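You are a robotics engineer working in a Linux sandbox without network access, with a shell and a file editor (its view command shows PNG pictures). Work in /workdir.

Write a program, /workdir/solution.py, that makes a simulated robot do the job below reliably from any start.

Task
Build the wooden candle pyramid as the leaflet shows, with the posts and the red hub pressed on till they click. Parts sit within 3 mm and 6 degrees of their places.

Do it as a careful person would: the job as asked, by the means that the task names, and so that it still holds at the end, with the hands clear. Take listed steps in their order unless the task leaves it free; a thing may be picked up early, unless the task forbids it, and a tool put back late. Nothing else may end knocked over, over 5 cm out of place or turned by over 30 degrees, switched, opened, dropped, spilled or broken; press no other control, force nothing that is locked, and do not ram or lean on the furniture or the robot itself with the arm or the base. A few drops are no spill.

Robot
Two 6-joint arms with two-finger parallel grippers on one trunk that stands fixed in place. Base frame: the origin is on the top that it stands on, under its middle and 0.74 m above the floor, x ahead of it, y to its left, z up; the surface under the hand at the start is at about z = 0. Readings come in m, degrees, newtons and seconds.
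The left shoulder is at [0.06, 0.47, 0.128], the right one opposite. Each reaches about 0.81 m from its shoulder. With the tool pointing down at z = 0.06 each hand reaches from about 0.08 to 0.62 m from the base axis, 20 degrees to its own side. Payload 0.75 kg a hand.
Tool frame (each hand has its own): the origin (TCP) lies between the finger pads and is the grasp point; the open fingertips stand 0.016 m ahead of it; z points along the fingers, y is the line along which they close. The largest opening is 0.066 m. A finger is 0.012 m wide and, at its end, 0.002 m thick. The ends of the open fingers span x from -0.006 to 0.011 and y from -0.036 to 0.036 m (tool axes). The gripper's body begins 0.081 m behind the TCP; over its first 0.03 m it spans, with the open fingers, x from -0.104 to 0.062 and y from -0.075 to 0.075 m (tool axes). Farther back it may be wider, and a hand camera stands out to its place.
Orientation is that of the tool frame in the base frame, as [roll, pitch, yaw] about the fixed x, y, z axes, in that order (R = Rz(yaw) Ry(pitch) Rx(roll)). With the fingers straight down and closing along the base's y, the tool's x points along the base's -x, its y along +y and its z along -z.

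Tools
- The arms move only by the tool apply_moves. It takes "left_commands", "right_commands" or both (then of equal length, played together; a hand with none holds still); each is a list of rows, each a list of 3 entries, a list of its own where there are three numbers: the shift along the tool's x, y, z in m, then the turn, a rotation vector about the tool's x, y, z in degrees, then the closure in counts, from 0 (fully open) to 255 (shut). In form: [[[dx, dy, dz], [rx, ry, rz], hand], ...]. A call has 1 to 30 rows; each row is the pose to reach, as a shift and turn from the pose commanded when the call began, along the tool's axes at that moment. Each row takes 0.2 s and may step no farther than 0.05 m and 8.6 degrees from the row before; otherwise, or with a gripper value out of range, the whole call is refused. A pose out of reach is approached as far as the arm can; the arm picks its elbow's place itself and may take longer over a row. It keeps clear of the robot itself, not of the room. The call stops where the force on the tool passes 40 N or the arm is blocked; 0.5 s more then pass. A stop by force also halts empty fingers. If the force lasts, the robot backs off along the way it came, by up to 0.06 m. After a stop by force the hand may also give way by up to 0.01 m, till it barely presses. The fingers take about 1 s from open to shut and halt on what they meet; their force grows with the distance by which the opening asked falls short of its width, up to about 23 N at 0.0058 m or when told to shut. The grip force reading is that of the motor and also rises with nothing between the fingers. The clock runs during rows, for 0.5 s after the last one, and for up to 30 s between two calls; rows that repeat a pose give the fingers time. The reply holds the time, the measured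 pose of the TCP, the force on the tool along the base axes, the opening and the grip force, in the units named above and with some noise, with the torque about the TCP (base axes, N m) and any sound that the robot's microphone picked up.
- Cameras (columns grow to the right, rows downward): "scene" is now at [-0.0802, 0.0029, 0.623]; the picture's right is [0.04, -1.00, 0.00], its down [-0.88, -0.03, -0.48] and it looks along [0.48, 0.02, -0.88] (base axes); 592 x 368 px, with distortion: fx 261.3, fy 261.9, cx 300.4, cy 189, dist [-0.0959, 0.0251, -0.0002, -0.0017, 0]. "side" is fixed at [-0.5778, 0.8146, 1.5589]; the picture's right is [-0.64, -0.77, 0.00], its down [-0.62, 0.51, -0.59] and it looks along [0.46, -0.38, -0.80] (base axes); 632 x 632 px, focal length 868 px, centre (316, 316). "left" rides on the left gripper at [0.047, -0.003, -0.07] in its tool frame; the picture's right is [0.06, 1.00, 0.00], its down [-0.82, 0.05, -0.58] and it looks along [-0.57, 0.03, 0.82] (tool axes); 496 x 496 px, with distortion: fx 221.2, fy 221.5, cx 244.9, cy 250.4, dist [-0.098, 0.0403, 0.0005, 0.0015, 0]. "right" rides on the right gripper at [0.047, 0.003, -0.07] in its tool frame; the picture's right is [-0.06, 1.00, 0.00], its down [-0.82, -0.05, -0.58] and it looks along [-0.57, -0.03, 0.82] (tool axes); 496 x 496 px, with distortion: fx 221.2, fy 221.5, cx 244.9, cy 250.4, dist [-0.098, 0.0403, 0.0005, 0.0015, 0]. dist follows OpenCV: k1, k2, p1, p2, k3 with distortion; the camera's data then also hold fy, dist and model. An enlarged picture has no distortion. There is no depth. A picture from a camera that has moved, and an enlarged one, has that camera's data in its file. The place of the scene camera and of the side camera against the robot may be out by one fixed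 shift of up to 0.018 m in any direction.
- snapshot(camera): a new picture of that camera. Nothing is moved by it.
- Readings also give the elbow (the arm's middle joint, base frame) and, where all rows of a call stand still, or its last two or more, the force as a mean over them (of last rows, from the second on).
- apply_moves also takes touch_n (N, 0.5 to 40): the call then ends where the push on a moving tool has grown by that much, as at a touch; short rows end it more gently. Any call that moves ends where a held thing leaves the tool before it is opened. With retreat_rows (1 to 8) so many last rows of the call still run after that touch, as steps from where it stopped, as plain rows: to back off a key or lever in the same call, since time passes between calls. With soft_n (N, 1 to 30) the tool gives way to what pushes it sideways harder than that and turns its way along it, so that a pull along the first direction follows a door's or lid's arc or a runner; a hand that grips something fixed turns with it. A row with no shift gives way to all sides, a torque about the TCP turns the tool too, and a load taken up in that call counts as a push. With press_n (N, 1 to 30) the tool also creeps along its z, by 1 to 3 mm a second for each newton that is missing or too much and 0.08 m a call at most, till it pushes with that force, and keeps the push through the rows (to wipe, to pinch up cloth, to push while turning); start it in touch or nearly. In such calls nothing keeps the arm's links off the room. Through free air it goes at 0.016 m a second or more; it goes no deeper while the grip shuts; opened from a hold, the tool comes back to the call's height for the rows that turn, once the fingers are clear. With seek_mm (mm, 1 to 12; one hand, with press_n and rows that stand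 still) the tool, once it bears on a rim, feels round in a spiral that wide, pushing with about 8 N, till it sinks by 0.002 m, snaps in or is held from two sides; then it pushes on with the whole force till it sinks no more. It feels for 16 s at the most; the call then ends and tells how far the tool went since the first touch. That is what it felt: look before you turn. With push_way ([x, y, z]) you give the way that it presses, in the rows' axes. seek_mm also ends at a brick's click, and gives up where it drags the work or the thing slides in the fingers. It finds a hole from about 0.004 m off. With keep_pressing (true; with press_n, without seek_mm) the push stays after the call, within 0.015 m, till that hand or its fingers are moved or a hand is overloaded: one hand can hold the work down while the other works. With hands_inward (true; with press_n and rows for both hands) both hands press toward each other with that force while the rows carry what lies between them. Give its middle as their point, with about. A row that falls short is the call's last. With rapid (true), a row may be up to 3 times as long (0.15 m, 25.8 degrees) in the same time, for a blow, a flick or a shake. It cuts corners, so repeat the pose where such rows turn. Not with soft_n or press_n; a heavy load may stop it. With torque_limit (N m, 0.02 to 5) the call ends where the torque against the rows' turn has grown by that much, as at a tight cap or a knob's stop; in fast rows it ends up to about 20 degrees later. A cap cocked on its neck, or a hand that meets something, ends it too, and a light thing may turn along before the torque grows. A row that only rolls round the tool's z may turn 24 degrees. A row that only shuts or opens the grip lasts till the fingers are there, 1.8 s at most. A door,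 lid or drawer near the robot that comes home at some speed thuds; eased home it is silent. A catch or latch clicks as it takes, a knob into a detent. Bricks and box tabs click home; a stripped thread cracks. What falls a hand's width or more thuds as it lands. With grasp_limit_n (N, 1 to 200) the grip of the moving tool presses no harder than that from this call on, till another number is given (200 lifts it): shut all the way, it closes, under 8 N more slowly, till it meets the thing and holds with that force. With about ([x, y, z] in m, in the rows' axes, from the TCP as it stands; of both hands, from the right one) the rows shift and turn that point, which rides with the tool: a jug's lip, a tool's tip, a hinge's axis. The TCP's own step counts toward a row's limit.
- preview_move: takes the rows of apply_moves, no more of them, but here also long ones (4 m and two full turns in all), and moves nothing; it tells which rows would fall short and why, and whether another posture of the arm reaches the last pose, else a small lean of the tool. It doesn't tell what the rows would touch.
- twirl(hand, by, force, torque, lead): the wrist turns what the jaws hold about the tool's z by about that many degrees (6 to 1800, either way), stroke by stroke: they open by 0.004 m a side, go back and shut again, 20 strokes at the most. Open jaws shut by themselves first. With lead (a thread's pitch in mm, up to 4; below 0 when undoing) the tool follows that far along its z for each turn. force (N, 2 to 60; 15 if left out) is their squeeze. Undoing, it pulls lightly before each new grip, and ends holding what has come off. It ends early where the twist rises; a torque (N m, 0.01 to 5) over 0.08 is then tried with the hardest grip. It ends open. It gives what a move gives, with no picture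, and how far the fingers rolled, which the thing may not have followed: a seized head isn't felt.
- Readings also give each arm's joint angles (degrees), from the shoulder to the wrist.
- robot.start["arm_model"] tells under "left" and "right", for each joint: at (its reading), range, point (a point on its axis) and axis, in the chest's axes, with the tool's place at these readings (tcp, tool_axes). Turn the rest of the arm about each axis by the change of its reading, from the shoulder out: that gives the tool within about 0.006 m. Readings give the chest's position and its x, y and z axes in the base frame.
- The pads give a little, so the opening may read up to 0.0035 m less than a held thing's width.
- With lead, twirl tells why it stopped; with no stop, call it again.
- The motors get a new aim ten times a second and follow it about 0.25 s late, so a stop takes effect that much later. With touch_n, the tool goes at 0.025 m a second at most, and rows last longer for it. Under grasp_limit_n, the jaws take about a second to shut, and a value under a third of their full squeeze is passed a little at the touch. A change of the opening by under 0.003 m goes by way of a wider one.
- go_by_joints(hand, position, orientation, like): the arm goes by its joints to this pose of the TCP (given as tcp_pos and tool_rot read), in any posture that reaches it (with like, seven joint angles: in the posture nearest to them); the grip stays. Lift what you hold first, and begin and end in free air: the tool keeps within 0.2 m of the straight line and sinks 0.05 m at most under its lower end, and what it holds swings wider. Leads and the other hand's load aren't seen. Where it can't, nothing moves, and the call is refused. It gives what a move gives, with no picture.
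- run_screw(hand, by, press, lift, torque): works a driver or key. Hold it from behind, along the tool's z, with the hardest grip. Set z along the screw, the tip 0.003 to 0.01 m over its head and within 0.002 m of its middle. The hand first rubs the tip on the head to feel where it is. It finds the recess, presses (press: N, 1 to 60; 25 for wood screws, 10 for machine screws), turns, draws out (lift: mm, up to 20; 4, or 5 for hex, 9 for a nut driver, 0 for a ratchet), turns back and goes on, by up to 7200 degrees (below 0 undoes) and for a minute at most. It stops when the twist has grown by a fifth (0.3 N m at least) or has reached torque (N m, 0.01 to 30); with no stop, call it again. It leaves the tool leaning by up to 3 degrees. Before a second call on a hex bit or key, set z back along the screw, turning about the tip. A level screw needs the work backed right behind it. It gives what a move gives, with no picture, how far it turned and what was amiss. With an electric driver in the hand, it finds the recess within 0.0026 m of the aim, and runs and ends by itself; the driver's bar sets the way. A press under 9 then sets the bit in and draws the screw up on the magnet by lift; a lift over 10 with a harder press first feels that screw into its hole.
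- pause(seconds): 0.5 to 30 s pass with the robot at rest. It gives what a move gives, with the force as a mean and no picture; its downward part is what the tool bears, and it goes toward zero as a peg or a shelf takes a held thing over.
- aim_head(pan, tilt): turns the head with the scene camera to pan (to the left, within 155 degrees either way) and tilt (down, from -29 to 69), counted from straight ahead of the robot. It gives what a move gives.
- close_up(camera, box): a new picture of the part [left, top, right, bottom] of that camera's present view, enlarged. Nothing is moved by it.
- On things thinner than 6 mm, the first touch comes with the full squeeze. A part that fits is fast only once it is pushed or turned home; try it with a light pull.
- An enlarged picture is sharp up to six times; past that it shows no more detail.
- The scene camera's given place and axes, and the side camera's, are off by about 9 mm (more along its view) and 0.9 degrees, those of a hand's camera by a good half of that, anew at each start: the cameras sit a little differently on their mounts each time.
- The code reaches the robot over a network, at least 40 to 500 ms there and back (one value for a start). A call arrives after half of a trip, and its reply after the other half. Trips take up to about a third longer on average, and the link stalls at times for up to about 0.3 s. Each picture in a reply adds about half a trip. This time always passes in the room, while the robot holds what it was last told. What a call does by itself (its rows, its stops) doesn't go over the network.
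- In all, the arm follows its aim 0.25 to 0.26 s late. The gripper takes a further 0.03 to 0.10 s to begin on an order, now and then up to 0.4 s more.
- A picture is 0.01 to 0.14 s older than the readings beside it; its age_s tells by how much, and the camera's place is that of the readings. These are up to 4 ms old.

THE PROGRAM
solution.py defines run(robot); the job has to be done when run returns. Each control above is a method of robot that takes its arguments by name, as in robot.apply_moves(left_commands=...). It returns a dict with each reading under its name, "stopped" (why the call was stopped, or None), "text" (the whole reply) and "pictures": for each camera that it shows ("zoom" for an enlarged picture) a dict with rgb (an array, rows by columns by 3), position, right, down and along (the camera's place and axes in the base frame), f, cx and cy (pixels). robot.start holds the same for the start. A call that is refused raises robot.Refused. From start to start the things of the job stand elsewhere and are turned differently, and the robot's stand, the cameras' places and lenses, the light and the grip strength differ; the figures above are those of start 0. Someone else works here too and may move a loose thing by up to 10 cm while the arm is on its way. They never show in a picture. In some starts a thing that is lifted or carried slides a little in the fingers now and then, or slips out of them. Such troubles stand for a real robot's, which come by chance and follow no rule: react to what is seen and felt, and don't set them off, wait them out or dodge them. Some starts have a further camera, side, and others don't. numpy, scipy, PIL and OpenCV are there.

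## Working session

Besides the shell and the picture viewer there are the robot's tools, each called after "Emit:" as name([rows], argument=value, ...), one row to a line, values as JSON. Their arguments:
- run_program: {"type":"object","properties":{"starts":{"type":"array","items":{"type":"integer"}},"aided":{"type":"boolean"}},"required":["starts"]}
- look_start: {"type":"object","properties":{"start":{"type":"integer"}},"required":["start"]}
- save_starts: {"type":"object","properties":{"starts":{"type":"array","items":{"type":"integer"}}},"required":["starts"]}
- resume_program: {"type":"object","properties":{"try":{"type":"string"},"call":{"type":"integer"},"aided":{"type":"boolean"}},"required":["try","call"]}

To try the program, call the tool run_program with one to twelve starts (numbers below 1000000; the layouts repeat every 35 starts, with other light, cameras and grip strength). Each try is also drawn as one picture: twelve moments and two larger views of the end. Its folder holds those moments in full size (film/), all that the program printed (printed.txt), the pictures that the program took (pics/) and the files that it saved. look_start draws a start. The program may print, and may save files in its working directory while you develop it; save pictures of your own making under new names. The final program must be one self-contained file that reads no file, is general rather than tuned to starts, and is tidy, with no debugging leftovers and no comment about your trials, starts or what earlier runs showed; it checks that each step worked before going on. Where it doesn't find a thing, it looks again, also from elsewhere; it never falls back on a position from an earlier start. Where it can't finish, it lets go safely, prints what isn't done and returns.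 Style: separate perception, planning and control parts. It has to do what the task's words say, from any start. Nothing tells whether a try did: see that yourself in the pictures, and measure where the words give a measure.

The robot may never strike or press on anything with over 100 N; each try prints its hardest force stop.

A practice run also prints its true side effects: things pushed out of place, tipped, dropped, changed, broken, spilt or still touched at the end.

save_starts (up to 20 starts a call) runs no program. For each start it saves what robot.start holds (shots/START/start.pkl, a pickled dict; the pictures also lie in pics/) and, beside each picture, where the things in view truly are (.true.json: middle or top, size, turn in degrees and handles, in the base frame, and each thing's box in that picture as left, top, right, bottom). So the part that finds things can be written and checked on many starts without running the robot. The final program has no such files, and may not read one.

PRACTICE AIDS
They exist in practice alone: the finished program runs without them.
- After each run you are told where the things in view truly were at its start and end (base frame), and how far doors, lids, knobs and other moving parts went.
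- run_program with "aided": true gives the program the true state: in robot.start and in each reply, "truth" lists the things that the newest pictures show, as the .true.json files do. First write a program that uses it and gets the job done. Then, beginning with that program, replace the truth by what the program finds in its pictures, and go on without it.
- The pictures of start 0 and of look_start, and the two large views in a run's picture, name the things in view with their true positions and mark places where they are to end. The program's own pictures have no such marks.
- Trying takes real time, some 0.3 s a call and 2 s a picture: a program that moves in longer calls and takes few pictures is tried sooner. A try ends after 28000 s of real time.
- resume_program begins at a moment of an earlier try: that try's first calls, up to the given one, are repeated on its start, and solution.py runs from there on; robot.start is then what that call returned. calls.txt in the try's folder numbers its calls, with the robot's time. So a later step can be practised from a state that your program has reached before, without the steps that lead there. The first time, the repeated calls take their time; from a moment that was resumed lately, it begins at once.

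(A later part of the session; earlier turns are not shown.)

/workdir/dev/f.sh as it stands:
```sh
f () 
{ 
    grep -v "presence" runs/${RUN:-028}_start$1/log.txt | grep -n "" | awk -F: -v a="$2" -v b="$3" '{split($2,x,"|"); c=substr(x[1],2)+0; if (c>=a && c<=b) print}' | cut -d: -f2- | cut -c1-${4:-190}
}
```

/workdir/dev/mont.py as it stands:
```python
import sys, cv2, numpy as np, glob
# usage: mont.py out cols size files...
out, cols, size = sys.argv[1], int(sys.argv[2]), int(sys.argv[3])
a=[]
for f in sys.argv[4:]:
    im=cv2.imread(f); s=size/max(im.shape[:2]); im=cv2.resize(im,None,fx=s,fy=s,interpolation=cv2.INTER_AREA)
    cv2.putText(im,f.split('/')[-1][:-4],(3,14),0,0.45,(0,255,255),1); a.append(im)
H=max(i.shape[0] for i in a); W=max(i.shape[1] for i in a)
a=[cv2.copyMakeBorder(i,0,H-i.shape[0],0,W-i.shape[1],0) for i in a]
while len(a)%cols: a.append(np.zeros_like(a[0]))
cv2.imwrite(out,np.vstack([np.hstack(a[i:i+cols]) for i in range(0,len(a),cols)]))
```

View /tmp/a.png

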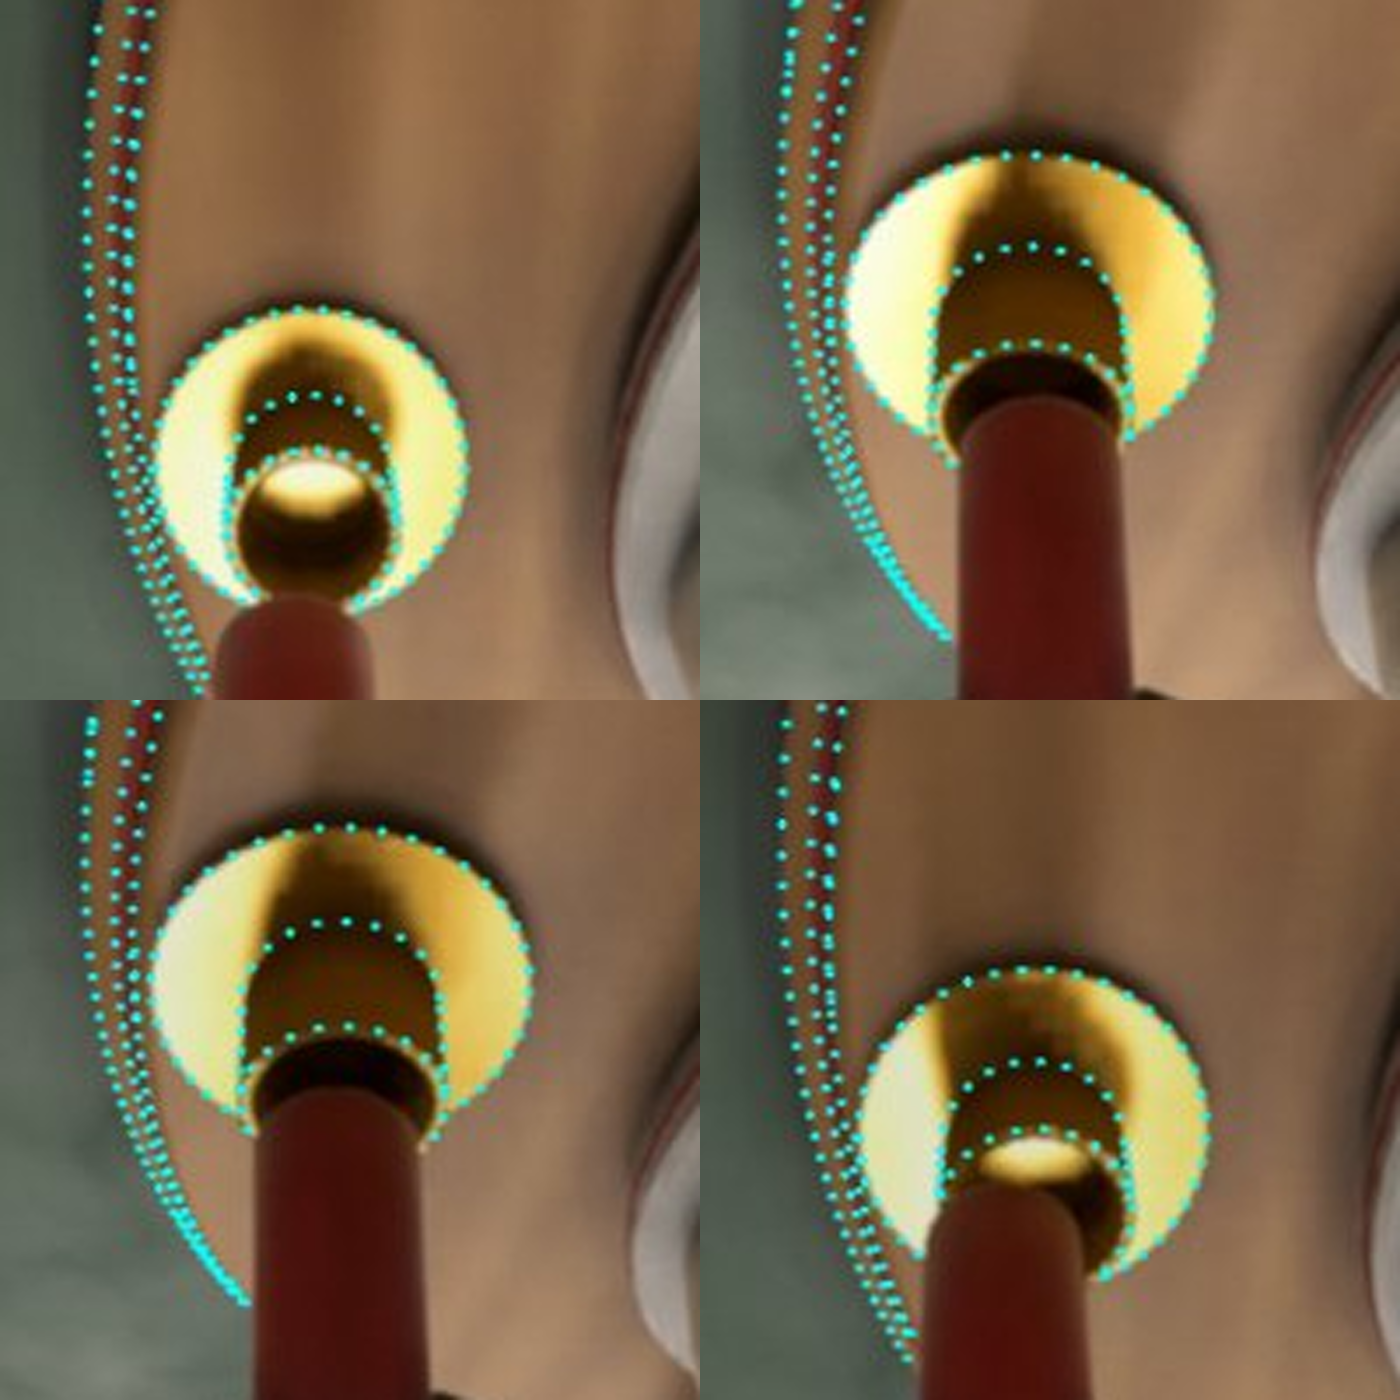

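```bash
cd /workdir; . dev/f.sh; export RUN=030; grep -h "mount\|prepared" runs/030_start44/log.txt | cut -c1-250; f 44 682 775 200 | grep -v "approach off\|fit [0-9]\|glide\|turned" | head -60;  f 44 895 1130 200 | grep -v "approach off\|fit [0-9]\|glide\|turned\|head says" | head -90
```

```text
[31|48] mount left True [ 2.02 -3.27 -2.3   0.03  0.05  0.2 ]
[42|76] mount right True [ 1.47  0.14  3.5  -0.01 -0.03  0.11]
[50|98] prepared; lost [] offsets [-0.95 -0.08 -0.09  3.02 -2.56  1.46] [-1.65 -0.23 -0.51  5.91  1.09 -1.65] table (array([ -51.08, -575.97,   -0.  ]), array([801.45, 633.03,   0.  ]))
[682|1224]   in hand [ 1.    0.11 -0.67  0.74 -0.65 -0.84] F [ 0.9  5.7 -4. ] gap 7.9 q [ 77.  48.  57.  36.  59. -27.]
[682|1224] ----- FIT vane right [346.4   3.9 175.3] yaw -91 tilt 0.5
[682|1224] travel right to [346.  -2. 234.] [ 55.  27.  52.  11.  82. -35.] room 25.0 12.3
[687|1234]   head says [ 0.13  0.36 -0.09 -0.02 -0.06] 0.95/207 0.88/221
[688|1238]   lined up in 3 [-0.3   0.32  0.87 -0.08  0.07  0.07] aside [-0.2  0. ]
[689|1239]   stroke -11.4 [ 0.41  0.45 12.66 -0.02 -0.76  0.11] F [6.6 8.  5.7] gap 7.9 q [ 58.  27.  59.   4.  75. -33.]
[694|1246]   head says [ 0.12  0.23 -0.04  0.11 -0.07] 0.95/206 0.89/221
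[695|1249]   lined up in 3 [-0.42 -0.26  0.34 -0.12  0.11  0.04] aside [-0.9  0. ]
[696|1251]   stroke -10.8 [-0.39  0.01 12.81 -0.07 -0.7  -0.  ] F [5.2 7.5 6.5] gap 7.9 q [ 58.  27.  59.   4.  75. -32.]
[701|1257]   head says [ 0.22  0.22 -0.07  0.18 -0.06] 0.95/206 0.89/222
[703|1263]   lined up in 4 [-0.06  0.08  0.24  0.12  0.02  0.1 ] aside [ 0.5 -0. ]
[704|1264]   stroke -10.7 [ 0.88 -0.05 12.68  0.13 -0.7  -0.04] F [7.  9.2 4.1] gap 7.9 q [ 58.  27.  59.   4.  75. -32.]
[709|1270]   head says [ 0.32  0.32 -0.24  0.22 -0.01] 0.96/205 0.89/224
[710|1274]   lined up in 3 [ 0.05 -0.06  0.09 -0.02 -0.01 -0.15] aside [-0.29  0.8 ]
[711|1276]   stroke -10.6 [ 0.8   0.8  12.54 -0.05 -0.88 -0.14] F [6.4 8.4 5.3] gap 7.9 q [ 58.  26.  59.   3.  75. -32.]
[716|1282]   head says [-0.19 -0.02  0.26 -0.22 -0.05] 0.96/205 0.89/222
[718|1287]   lined up in 4 [ 0.48 -0.32  0.31  0.23  0.07 -0.11] aside [-0.3 -0.8]
[719|1289]   stroke -10.8 [ 0.45 -1.82 12.71  0.06 -0.91 -0.08] F [4.2 9.5 5.8] gap 7.9 q [ 58.  26.  60.   3.  75. -33.]
[724|1295]   head says [0.17 0.02 0.06 0.02 0.01] 0.96/205 0.89/224
[727|1302]   lined up in 5 [-0.62 -0.21 -1.31  0.06  0.19  0.24] aside [ 1.3  -0.01]
[728|1304]   stroke -9.2 [ 1.64 -0.35 12.7   0.06 -0.51 -0.06] F [5.6 8.6 5.3] gap 7.9 q [ 58.  27.  58.   3.  76. -33.]
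[733|1310]   head says [-0.03 -0.04  0.2  -0.15 -0.07] 0.96/205 0.90/222
[735|1316]   lined up in 4 [ 0.34 -0.25  0.07  0.05 -0.12 -0.32] aside [-1.5   0.61]
[736|1317]   stroke -10.6 [-0.26 -0.26 13.02 -0.05 -1.07 -0.14] F [5.5 8.4 6.5] gap 7.9 q [ 58.  26.  60.   3.  74. -33.]
[741|1324]   head says [ 0.04  0.07 -0.02 -0.06 -0.  ] 0.94/206 0.89/224
[742|1328]   lined up in 3 [-0.37  0.38 -0.56 -0.01  0.05  0.07] aside [-1.2 -0.8]
[743|1329]   stroke -9.9 [-0.49 -0.81 12.86 -0.11 -0.88  0.07] F [5.4 8.5 5.5] gap 7.9 q [ 58.  26.  60.   3.  75. -33.]
[745|1331] !!!!! SETBACK the vane would not go in
[746|1335] ----- FIT vane right [328.2  16.1 175.2] yaw -151 tilt 0.2
[746|1335] travel right to [323.  13. 234.] [ 66.  31.  46. -14.  88.  36.] room 8.7 12.3
[751|1343]   head says [ 0.12  0.04  0.01 -0.14  0.8 ] 0.96/177 0.87/194
[752|1347]   lined up in 3 [-0.28  0.21  0.48  0.13  0.03  0.11] aside [-0.2  0. ]
[753|1349]   stroke -11.0 [ 0.23 -0.13 13.05  0.04 -0.79 -0.21] F [3.9 9.9 5.8] gap 7.9 q [ 69.  29.  55. -20.  80.  40.]
[758|1355]   head says [-0.31 -0.06  0.18 -0.02  0.46] 0.94/175 0.84/200
[759|1359]   lined up in 3 [-0.04 -0.17  0.06 -0.11 -0.02 -0.26] aside [-0.9  0. ]
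[760|1360]   stroke -10.6 [-0.56 -0.29 12.95 -0.19 -0.89 -0.19] F [4.1 9.2 6.4] gap 7.9 q [ 69.  29.  56. -20.  78.  39.]
[765|1366]   head says [-0.13 -0.17  0.01  0.02  0.49] 0.94/176 0.90/199
[765|1366]   lined up in 2 [-0.49  0.4  -0.02  0.07  0.15  0.36] aside [ 0.5 -0. ]
[766|1370]   stroke -10.5 [0.33 0.93 5.81 0.29 0.22 0.03] F [ 4.1 11.7  2.5] gap 7.9 q [ 69.  30.  56. -20.  79.  39.]
[767|1372]   stroke -7.8 [0.61 0.91 0.19 0.23 0.12 0.1 ] F [ 5.4 11.7  3.8] gap 7.9 q [ 69.  29.  57. -20.  78.  39.]
[770|1376]   swing gain 2 by 5
[773|1379]   LEFT vane seated [ 0.54  0.05  0.1  -1.62  2.34 -0.43]
[773|1379]   TRUTH [284. -10. 175.] -149.0 5 believed [328.   15.5 175.1] yaw -150 tilt 2.9
[774|1379] travel right to [ 399. -422.  373.] [  8.  -8.  72.   0. 100.   0.] room 25.0 25.0
[775|1390] ===== PICK vane left cost 15.7 grip 54 spare True at [446.7 198.1  12.9] yaw 49 tilt 34.2 spot
[775|1390] travel left to [466. 227.  68.] [-23.  30.  81. -19.  75. -63.] room 25.0 23.8
[895|1657]   in hand [-0.29  0.11  0.37  0.85 -0.17 -0.71] F [-0.5  2.5 -4.2] gap 7.7 q [86. 45. 63. 18. 35. 14.]
[895|1657] ----- FIT vane right [340.5   6.2 175.4] yaw -109 tilt 0.4
[895|1657] travel right to [339.   2. 233.] [ 58.  26.  54.   3.  80. -13.] room 25.0 12.6
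[901|1673]   lined up in 3 [ 0.11 -0.12  0.42 -0.19  0.13  0.13] aside [-0.2  0. ]
[902|1675]   stroke -10.9 [ 0.08 -0.07 12.87 -0.13 -0.69  0.07] F [4.3 8.6 6. ] gap 7.7 q [ 61.  25.  62.  -3.  72. -11.]
[908|1686]   lined up in 3 [ 0.43  0.46 -1.09 -0.07 -0.21  0.16] aside [-0.9   0.01]
[909|1688]   stroke -9.4 [ 0.44  0.22 13.15 -0.05 -0.84  0.18] F [4.4 8.4 6.1] gap 7.7 q [ 61.  25.  62.  -4.  72. -11.]
[915|1699]   lined up in 3 [ 0.45  0.47 -0.23  0.03 -0.12  0.01] aside [ 0.5 -0. ]
[916|1700]   stroke -10.3 [ 1.09  0.17 12.82  0.08 -0.94 -0.04] F [4.7 8.4 5.7] gap 7.7 q [ 61.  25.  62.  -4.  72. -10.]
[924|1715]   lined up in 5 [-0.18 -0.33 -0.34  0.14  0.19 -0.32] aside [-0.3  0.8]
[925|1717]   stroke -10.2 [-0.08  0.72 13.13 -0.05 -0.88 -0.2 ] F [4.9 8.3 6.5] gap 7.7 q [ 62.  25.  62.  -4.  72. -10.]
[931|1727]   lined up in 3 [-0.17 -0.04 -0.19  0.14 -0.02 -0.07] aside [-0.3 -0.8]
[932|1728]   stroke -10.3 [ 0.03 -1.12 13.08  0.01 -0.86 -0.18] F [3.2 7.7 3.8] gap 7.7 q [ 61.  25.  62.  -4.  72. -10.]
[938|1739]   lined up in 3 [0.57 0.07 0.24 0.11 0.17 0.08] aside [ 1.3  -0.01]
[939|1741]   stroke -10.7 [ 2.08 -0.08 12.93  0.06 -0.56  0.01] F [5.1 9.7 5.8] gap 7.7 q [ 61.  26.  61.  -4.  73. -11.]
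[945|1752]   lined up in 3 [-0.43  0.23 -0.11  0.1   0.01 -0.17] aside [-1.5   0.61]
[946|1754]   stroke -10.4 [-1.77  0.51 12.9   0.12 -0.6  -0.28] F [5.3 8.3 5.9] gap 7.7 q [ 62.  25.  62.  -5.  72. -10.]
[952|1764]   lined up in 3 [ 0.19  0.2   0.52  0.21 -0.06  0.19] aside [-1.2 -0.8]
[953|1765]   stroke -11.0 [-1.1  -0.87 13.04  0.19 -0.99  0.07] F [3.9 8.9 5.9] gap 7.7 q [ 61.  25.  63.  -4.  72. -11.]
[955|1767] !!!!! SETBACK the vane would not go in
[956|1771] ----- FIT vane right [340.7   6.5 175. ] yaw -110 tilt 0.3
[956|1771] travel right to [339.   2. 233.] [ 59.  26.  54.   1.  80. -12.] room 8.1 12.4
[962|1781]   lined up in 3 [ 0.16 -0.27 -0.07 -0.1   0.26 -0.25] aside [-0.2  0. ]
[963|1783]   stroke -10.4 [ 0.56 -0.15 13.16 -0.12 -0.68 -0.25] F [3.6 8.3 6.6] gap 7.7 q [ 62.  25.  62.  -5.  72. -10.]
[969|1794]   lined up in 3 [ 0.35  0.18 -0.09  0.21 -0.18  0.14] aside [-0.9 -0. ]
[970|1795]   stroke -10.4 [-0.17 -0.28 12.99  0.08 -1.03  0.02] F [4.9 8.2 6.6] gap 7.7 q [ 62.  25.  63.  -5.  72. -10.]
[976|1805]   lined up in 3 [-0.15  0.14 -0.36 -0.09  0.33  0.04] aside [ 0.5 -0. ]
[977|1807]   stroke -10.1 [ 0.17  0.35 13.14 -0.13 -0.5  -0.04] F [5.8 8.8 4.6] gap 7.7 q [ 62.  25.  62.  -5.  73. -10.]
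[985|1822]   lined up in 5 [ 0.76 -0.14 -0.42  0.08  0.01 -0.19] aside [-0.3  0.8]
[986|1824]   stroke -10.1 [-0.06  0.03 13.2  -0.06 -0.79  0.1 ] F [5.1 9.3 6.6] gap 7.7 q [ 62.  25.  62.  -5.  72. -11.]
[993|1836]   lined up in 4 [ 0.35 -0.37  0.19  0.01  0.09 -0.  ] aside [-0.3 -0.8]
[994|1838]   stroke -10.7 [ 0.91 -1.44 12.82  0.07 -0.71 -0.25] F [4.3 9.2 6.4] gap 7.7 q [ 61.  25.  62.  -5.  72. -10.]
[1000|1850]   lined up in 3 [ 0.44  0.2  -0.21 -0.01  0.18 -0.01] aside [ 1.3  -0.01]
[1001|1851]   stroke -10.3 [ 1.86 -0.05 13.03 -0.06 -1.08  0.  ] F [5.  8.8 5.6] gap 7.7 q [ 62.  25.  62.  -5.  72. -11.]
[1009|1865]   lined up in 5 [ 0.47  0.53  0.32 -0.07 -0.14 -0.11] aside [-1.5   0.61]
[1010|1867]   stroke -10.8 [-0.13  1.01 13.25 -0.12 -0.9   0.03] F [4.9 8.2 6. ] gap 7.7 q [ 62.  25.  62.  -5.  72. -10.]
[1018|1881]   lined up in 5 [-0.49  0.17 -0.48  0.05 -0.15 -0.18] aside [-1.2 -0.8]
[1019|1883]   stroke -10.0 [-0.73 -1.12 13.01 -0.04 -0.68 -0.29] F [3.7 6.4 3. ] gap 7.7 q [ 62.  25.  62.  -5.  72. -10.]
[1021|1884] !!!!! SETBACK the vane would not go in
[1023|1888] travel right to [ 399. -422.  373.] [  8.  -8.  72.   0. 100.   0.] room 8.5 25.0
[1025|1894] ----- FIT vane right [340.6   6.  174.8] yaw -109 tilt 0.3
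[1025|1894] travel right to [338.   2. 233.] [ 59.  26.  54.   1.  80. -12.] room 25.0 12.4
[1033|1912]   lined up in 5 [ 0.26 -0.25  0.19  0.03  0.01  0.01] aside [-0.2 -0. ]
[1034|1914]   stroke -10.7 [ 0.58 -0.42 13.12  0.03 -0.92 -0.09] F [4.5 8.3 5.4] gap 7.7 q [ 61.  25.  62.  -5.  72. -11.]
[1043|1929]   lined up in 6 [-0.    0.18 -0.14 -0.02  0.17  0.13] aside [-0.9  0. ]
[1044|1930]   stroke -10.4 [ 0.3  -0.16 13.26 -0.05 -0.63 -0.13] F [4.2 8.1 6.4] gap 7.7 q [ 62.  25.  61.  -5.  72. -11.]
[1051|1942]   lined up in 4 [ 0.36 -0.25  0.24 -0.08 -0.29  0.03] aside [ 0.5 -0. ]
[1052|1944]   stroke -10.7 [ 1.3  -0.53 13.06 -0.07 -0.81 -0.07] F [4.2 8.7 6.7] gap 7.7 q [ 62.  25.  61.  -5.  72. -11.]
[1059|1957]   lined up in 4 [-0.67  0.17 -0.02 -0.12 -0.01  0.03] aside [-0.3  0.8]
[1060|1959]   stroke -10.5 [-0.27  0.65 12.98 -0.19 -0.64 -0.02] F [5.  8.1 5.1] gap 7.7 q [ 62.  25.  62.  -5.  72. -11.]
[1067|1972]   lined up in 4 [ 0.36 -0.03 -0.6  -0.1   0.38  0.11] aside [-0.3 -0.8]
[1068|1973]   stroke -9.9 [ 0.26 -0.97 12.8   0.04 -0.84  0.  ] F [5.  8.  5.3] gap 7.7 q [ 61.  25.  62.  -5.  72. -11.]
[1075|1986]   lined up in 4 [ 0.04 -0.31  0.51  0.09  0.4   0.07] aside [ 1.3  -0.01]
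[1076|1987]   stroke -11.0 [ 1.48 -0.65 13.01 -0.02 -0.96 -0.09] F [5.4 9.5 6.1] gap 7.7 q [ 62.  25.  62.  -5.  72. -11.]
[1081|1994]   lined up in 2 [ 0.47 -0.38  0.04 -0.27 -0.35 -0.25] aside [-1.5   0.61]
[1082|1998]   stroke -10.5 [-1.21  1.51 13.06 -0.26 -0.85 -0.32] F [4.1 8.8 5.8] gap 7.7 q [ 62.  25.  63.  -5.  72. -10.]
[1090|2011]   lined up in 5 [-0.27  0.28 -0.03  0.04 -0.17 -0.07] aside [-1.19 -0.81]
[1091|2013]   stroke -10.5 [-0.75 -0.81 13.22  0.07 -0.79 -0.07] F [4.3 9.  5.3] gap 7.7 q [ 61.  25.  62.  -4.  72. -11.]
[1093|2015] !!!!! SETBACK the vane would not go in
[1094|2018] ----- FIT vane right [340.6   6.4 174.8] yaw -109 tilt 0.3
[1094|2018] travel right to [339.   3. 233.] [ 59.  26.  54.   1.  80. -12.] room 9.1 12.4
[1101|2030]   lined up in 4 [ 0.31 -0.37  0.14 -0.28  0.02  0.07] aside [-0.2  0. ]
[1102|2032]   stroke -10.6 [-0.53 -0.11 13.19 -0.23 -0.71  0.12] F [4.6 8.2 4.8] gap 7.7 q [ 62.  25.  62.  -5.  72. -11.]
[1108|2043]   lined up in 3 [-0.2   0.46  0.41 -0.03  0.13  0.29] aside [-0.9  0. ]
[1109|2045]   stroke -10.9 [-0.92  0.29 13.12 -0.11 -0.92  0.22] F [4.  8.4 6. ] gap 7.7 q [ 62.  25.  62.  -5.  72. -11.]
[1118|2061]   lined up in 6 [-0.83  0.21  0.26  0.21 -0.11  0.01] aside [ 0.5 -0. ]
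[1119|2062]   stroke -10.8 [ 0.7   0.15 13.17  0.16 -0.84 -0.05] F [4.5 9.  5.3] gap 7.7 q [ 61.  25.  62.  -4.  72. -11.]
[1127|2077]   lined up in 5 [ 0.16  0.32 -0.37  0.11  0.05 -0.09] aside [-0.3  0.8]
[1128|2079]   stroke -10.1 [ 0.24  1.31  6.63  0.12  0.04 -0.18] F [ 5.3 10.1  2.6] gap 7.7 q [ 62.  26.  62.  -5.  73. -11.]
[1129|2080]   stroke -8.6 [-0.09  1.11  0.37  0.18 -0.26 -0.27] F [4.7 9.4 3.1] gap 7.7 q [ 62.  25.  64.  -4.  71. -11.]
```

```bash
cd /workdir; cat dev/scat.py; python dev/stats.py 030 | grep ==
```

```text
"""python dev/scat.py runs.. : scatter of absolute line-up places, entered or not"""
import sys,glob,re,numpy as np,cv2,collections
A=((-0.5, 0), (-1.5, 0), (0.5, 0), (-1.5, 1), (-1.5, -1), (-2.5, 0), (0.5, 1), (0.5, -1))
RIM=dict(turntable=12,snowman=7.8,post=11.5,candle=11,crossbar=50,hub=12,vane=12,cross2=16)
vec=lambda s:np.array(s.split(),float); D=collections.defaultdict(list)
for run in sys.argv[1:]:
  for d in sorted(glob.glob(f'/workdir/runs/{run}_start*')):
    lined=None
    for l in open(d+'/log.txt'):
        if '----- FIT' in l: kind=l.split()[3]; hand=l.split()[4]; k=0; lined=None
        m=re.search(r'lined up in \d+ \[(.*?)\]( aside \[(.*?)\])?',l)
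        if m: lined=vec(m[1]); aside=vec(m[3]) if m[3] else np.array(A[k])
        m=re.search(r'stroke (\S+) \[(.*?)\] F \[(.*?)\].*q \[(.*?)\]',l)
        if m and lined is not None:
            a=vec(m[2]); ok=a[2]<RIM[kind]-2.5
            D[kind].append((*(lined[:2]+aside),*a[:2],ok,k,hand=='left',vec(m[4])[2])); k+=1; lined=None
            if ok and kind=='crossbar': kind='cross2'; k=0
im=np.full((1000,1600,3),255,np.uint8)
for n,(kind,r) in enumerate(D.items()):
    c=np.array([200+400*(n%4),250+500*(n//4)]); r=np.array(r,float)
    for g in range(-3,4):
        col=(0,0,0) if g==0 else (220,220,220)
        cv2.line(im,(c[0]+60*g,c[1]-220),(c[0]+60*g,c[1]+220),col); cv2.line(im,(c[0]-190,c[1]+60*g),(c[0]+190,c[1]+60*g),col)
    cv2.putText(im,kind,(c[0]-190,c[1]-225),0,.8,(0,0,0),2)
    for x,y,ax,ay,ok,k,left,q in r:
        p=(int(c[0]+60*y),int(c[1]-60*x)); cv2.circle(im,p,5,(0,160,0) if ok else (0,0,255),-1 if k==0 else 1)
    ok=r[:,4]>0; print(kind,len(r),'ok',ok.sum(),'mean ok',r[ok,:2].mean(0).round(2),'after',r[ok,2:4].mean(0).round(2),'fail',r[~ok,:2].mean(0).round(2) if (~ok).any() else '', 'by along',[(b,f'{(ok&m).sum()}/{m.sum()}') for b in np.arange(-2.5,2,.5) for m in [(r[:,0]>=b)&(r[:,0]<b+.5)] if m.any()].__repr__().replace('np.float64',''))
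cv2.imwrite('/tmp/a.png',im)
== turntable: 10/12 at first try
== snowman: 29/37 at first try
== post: 19/24 at first try
== candle: 17/28 at first try
== crossbar: 11/12 at first try
== hub: 10/12 at first try
== vane: 60/77 at first try
```

```bash
cd /workdir; . dev/f.sh; export RUN=030; f 44 909 933 200; f 44 1119 1135 200
```

```text
[909|1688]   stroke -9.4 [ 0.44  0.22 13.15 -0.05 -0.84  0.18] F [4.4 8.4 6.1] gap 7.7 q [ 61.  25.  62.  -4.  72. -11.]
[910|1689]   glide off by [ 1.33 -0.71  0.59] [ 1.8  -0.55 27.75 -0.15 -0.92 -0.04] F [-4.3 -8.  -3.5] gap 7.7 q [ 61.  26.  58.  -4.  75. -10.]
[911|1689]   fit 384 right vane ok sup 0.83 n 109 sur 0.2 [ 0.08 -0.02 -0.02 -0.18 -0.11  0.07]
[911|1689]   fit 385 right hub ok sup 0.60/0.61 n 102 sur 0.3 [ 0.19 -0.42 -0.37  0.1  -0.18  2.11]
[911|1689]   turned hub by -2.4 lead 4630
[912|1695]     approach off by [-0.03 -0.37  0.58] joints [ 0.05  0.09 -0.27 -0.25  0.27  0.38] drag [ 1.   -1.    1.   -0.9  -1.    0.58] 
[913|1695]   fit 386 right vane ok sup 0.82 n 109 sur 0.2 [-0.08  0.03 -0.06 -0.07  0.06 -0.03]
[913|1695]   fit 387 right hub ok sup 0.82 n 99 sur 0.3 [ 0.06 -0.07 -0.11 -0.03  0.03 -0.13]
[914|1695]   head says [-0.04  0.95 -0.02  0.04 -0.04] 0.91/189 0.90/222
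[915|1699]     approach off by [ 0.42  0.46 -0.24] joints [ 0.04 -0.    0.08  0.02 -0.19  0.04] drag [-1. -1.  1.  1. -1. -1.] 
[915|1699]   lined up in 3 [ 0.45  0.47 -0.23  0.03 -0.12  0.01] aside [ 0.5 -0. ]
[916|1700]   stroke -10.3 [ 1.09  0.17 12.82  0.08 -0.94 -0.04] F [4.7 8.4 5.7] gap 7.7 q [ 61.  25.  62.  -4.  72. -10.]
[917|1702]   glide off by [ 0.08  0.21 -0.43] [ 1.16  0.39 26.39  0.15 -0.9  -0.11] F [-4.2 -7.9 -4.1] gap 7.7 q [ 61.  25.  59.  -4.  75. -10.]
[918|1702]   fit 388 right vane ok sup 0.84 n 109 sur 0.1 [-0.04 -0.03 -0.03 -0.12  0.11  0.06]
[918|1702]   fit 389 right hub ok sup 0.62/0.62 n 96 sur 0.2 [ 0.19 -0.25 -0.49 -0.03 -0.15  0.59]
[918|1702]   turned hub by -2.7 lead 4505
[919|1707]     approach off by [ 0.01 -0.87 -0.69] joints [-0.13 -0.15  0.41  0.12 -0.43  0.  ] drag [ 1.   -1.    1.   -0.95 -1.    0.8 ] 
[920|1707]   fit 390 right vane ok sup 0.88 n 109 sur 0.2 [-0.04  0.03 -0.04 -0.06 -0.02 -0.01]
[920|1707]   fit 391 right hub ok sup 0.87 n 102 sur 0.4 [ 0.06  0.06 -0.12 -0.06  0.04  0.05]
[921|1707]   head says [-0.09  0.97  0.03 -0.09  0.02] 0.86/188 0.90/222
[922|1712]     approach off by [-0.11 -0.82 -0.03] joints [-0.1   0.07 -0.13  0.03  0.17 -0.21] drag [-1. -1.  1.  1. -1. -1.] 
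[923|1713]     approach off by [-0.15 -0.73 -0.52] joints [-0.1   0.08 -0.06  0.06  0.12 -0.03] drag [-0.21 -1.    1.    0.78 -1.    0.3 ] 
[924|1715]     approach off by [-0.12 -0.35 -0.33] joints [-0.05  0.12 -0.18  0.04  0.24  0.3 ] drag [ 0.6  -1.    1.    0.31 -1.    0.3 ] 
[924|1715]   lined up in 5 [-0.18 -0.33 -0.34  0.14  0.19 -0.32] aside [-0.3  0.8]
[925|1717]   stroke -10.2 [-0.08  0.72 13.13 -0.05 -0.88 -0.2 ] F [4.9 8.3 6.5] gap 7.7 q [ 62.  25.  62.  -4.  72. -10.]
[926|1718]   glide off by [-0.1   0.54 -0.29] [-0.15  1.31 26.85  0.04 -0.98  0.01] F [-4.3 -8.2 -4.2] gap 7.7 q [ 62.  25.  59.  -4.  74. -10.]
[927|1718]   fit 392 right vane ok sup 0.85 n 112 sur 0.1 [-0.04 -0.04 -0.03 -0.12  0.16  0.05]
[927|1718]   fit 393 right hub ok sup 0.77 n 80 sur 0.4 [ 0.2  -0.29 -0.14  0.04  0.03  0.04]
[927|1718]   turned hub by -3.0 lead 4509
[928|1723]     approach off by [-0.07  0.32  0.31] joints [ 0.04 -0.18  0.27 -0.02 -0.28  0.31] drag [ 1.   -1.    1.   -0.98 -1.    0.89] 
[929|1723]   fit 394 right vane ok sup 0.81 n 110 sur 0.2 [-0.04  0.01 -0.04 -0.07  0.   -0.03]
[929|1723]   fit 395 right hub ok sup 0.84 n 103 sur 0.7 [ 0.24  0.05 -0.05 -0.02  0.05  0.02]
[930|1723]   head says [-0.1   1.06 -0.   -0.19  0.15] 0.88/190 0.90/222
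[931|1727]     approach off by [-0.18 -0.08 -0.19] joints [-0.06 -0.06  0.13  0.13 -0.09  0.03] drag [-1. -1.  1.  1. -1. -1.] 
[931|1727]   lined up in 3 [-0.17 -0.04 -0.19  0.14 -0.02 -0.07] aside [-0.3 -0.8]
[932|1728]   stroke -10.3 [ 0.03 -1.12 13.08  0.01 -0.86 -0.18] F [3.2 7.7 3.8] gap 7.7 q [ 61.  25.  62.  -4.  72. -10.]
[933|1730]   glide off by [-0.16 -0.24 -0.2 ] [-0.13 -1.41 26.88 -0.1  -0.84 -0.33] F [-4.5 -8.5 -3.6] gap 7.7 q [ 61.  25.  59.  -4.  75. -10.]
[1119|2062]   stroke -10.8 [ 0.7   0.15 13.17  0.16 -0.84 -0.05] F [4.5 9.  5.3] gap 7.7 q [ 61.  25.  62.  -4.  72. -11.]
[1120|2064]   glide off by [0.08 0.12 1.07] [ 0.82  0.28 28.25  0.16 -0.93  0.05] F [-5.1 -8.6 -3.3] gap 7.7 q [ 61.  25.  58.  -4.  75. -11.]
[1121|2064]   fit 491 right vane ok sup 0.83 n 109 sur 0.1 [-0.07 -0.02  0.01 -0.1   0.21  0.04]
[1121|2064]   fit 492 right hub ok sup 0.59/0.58 n 98 sur 0.3 [ 0.13 -0.27 -0.04  0.04 -0.    0.05]
[1121|2064]   turned hub by -3.0 lead 4571
[1122|2070]     approach off by [0.62 0.11 0.77] joints [ 0.05  0.17 -0.41 -0.09  0.24  0.04] drag [ 1. -1.  1. -1. -1.  1.] 
[1123|2070]   fit 493 right vane ok sup 0.82 n 111 sur 0.1 [-0.03  0.02 -0.05  0.02 -0.06 -0.02]
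[1123|2070]   fit 494 right hub ok sup 0.86 n 97 sur 0.3 [ 0.06 -0.01  0.07 -0.03  0.07 -0.01]
[1124|2070]   head says [-0.2   1.06  0.04 -0.21  0.11] 0.83/189 0.89/222
[1125|2073]     approach off by [-0.44  1.01  0.88] joints [ 0.13 -0.1  -0.   -0.07  0.1  -0.03] drag [-1. -1.  1.  1. -1. -1.] 
[1126|2075]     approach off by [ 0.34  1.28 -0.12] joints [ 0.07  0.12 -0.19  0.18  0.13  0.04] drag [-1.   -1.    1.    1.   -1.   -0.77] 
[1127|2077]     approach off by [ 0.18  0.29 -0.36] joints [ 0.01  0.07 -0.06  0.07  0.03  0.11] drag [-1.   -1.    1.   -0.54 -1.   -1.  ] 
[1127|2077]   lined up in 5 [ 0.16  0.32 -0.37  0.11  0.05 -0.09] aside [-0.3  0.8]
[1128|2079]   stroke -10.1 [ 0.24  1.31  6.63  0.12  0.04 -0.18] F [ 5.3 10.1  2.6] gap 7.7 q [ 62.  26.  62.  -5.  73. -11.]
[1129|2080]   stroke -8.6 [-0.09  1.11  0.37  0.18 -0.26 -0.27] F [4.7 9.4 3.1] gap 7.7 q [ 62.  25.  64.  -4.  71. -11.]
[1130|2080]   fit 495 right vane ok sup 0.82 n 103 sur 0.2 [-0.01 -0.01 -0.01 -0.11  0.03  0.01]
[1130|2080]   fit 496 right hub ok sup 0.88 n 141 sur 1.4 [-0.29 -0.42  0.21  0.02 -0.03 -0.15]
[1132|2084]   swing gain 0 by 0
[1134|2086]   fit 497 right hub ok sup 0.85 n 210 sur 0.7 [ 0.58  0.22 -0.05 -0.03  0.15  0.02]
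[1134|2086]   turned hub by 0.0 lead 6002
[1134|2086]   fit 498 right vane ok sup 0.84 n 195 sur 1.0 [ 0.83  0.01  0.4  -0.12  2.49  0.31]
[1134|2086]   LEFT vane seated [ 0.77 -0.04  0.37 -0.12  2.44  0.14]
[1134|2086]   TRUTH [321. -39. 174.] -107.0 3 believed [340.4   5.7 175.2] yaw -108 tilt 2.5
[1134|2086] travel right to [ 399. -422.  373.] [  8.  -8.  72.   0. 100.   0.] room 25.0 25.0
```

```bash
cd /workdir; ls runs/030_start44/pics | wc -l; ls runs/030_start44/pics | sed -n '1,6p'; grep -n "close_up" runs/030_start44/calls.txt | awk -F: '{n++; if ($1>=917 && $1<=932) print n, $0}' | cut -c1-160
```

```text
836
000_left.json
000_left.png
000_right.json
000_right.png
000_scene.json
000_scene.png
332 918:918 1702.3 s close_up
333 920:920 1707.8 s close_up
334 921:921 1709.0 s close_up
335 927:927 1718.9 s close_up
336 929:929 1723.0 s close_up
337 930:930 1724.2 s close_up
```

```bash
cd /workdir; ls runs/030_start44/pics | grep zoom | grep png | sed -n '330,338p' | tr '\n' ' '; P=runs/030_start44/pics; F=$(ls $P | grep zoom | grep png | sed -n '334p'); python dev/mont.py /tmp/a.png 2 700 runs/030_start44/fits/{389,390,391}.jpg $P/$F
```

```text
758_zoom.png 759_zoom.png 765_zoom.png 767_zoom.png 768_zoom.png 772_zoom.png 774_zoom.png 775_zoom.png 780_zoom.png 
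```

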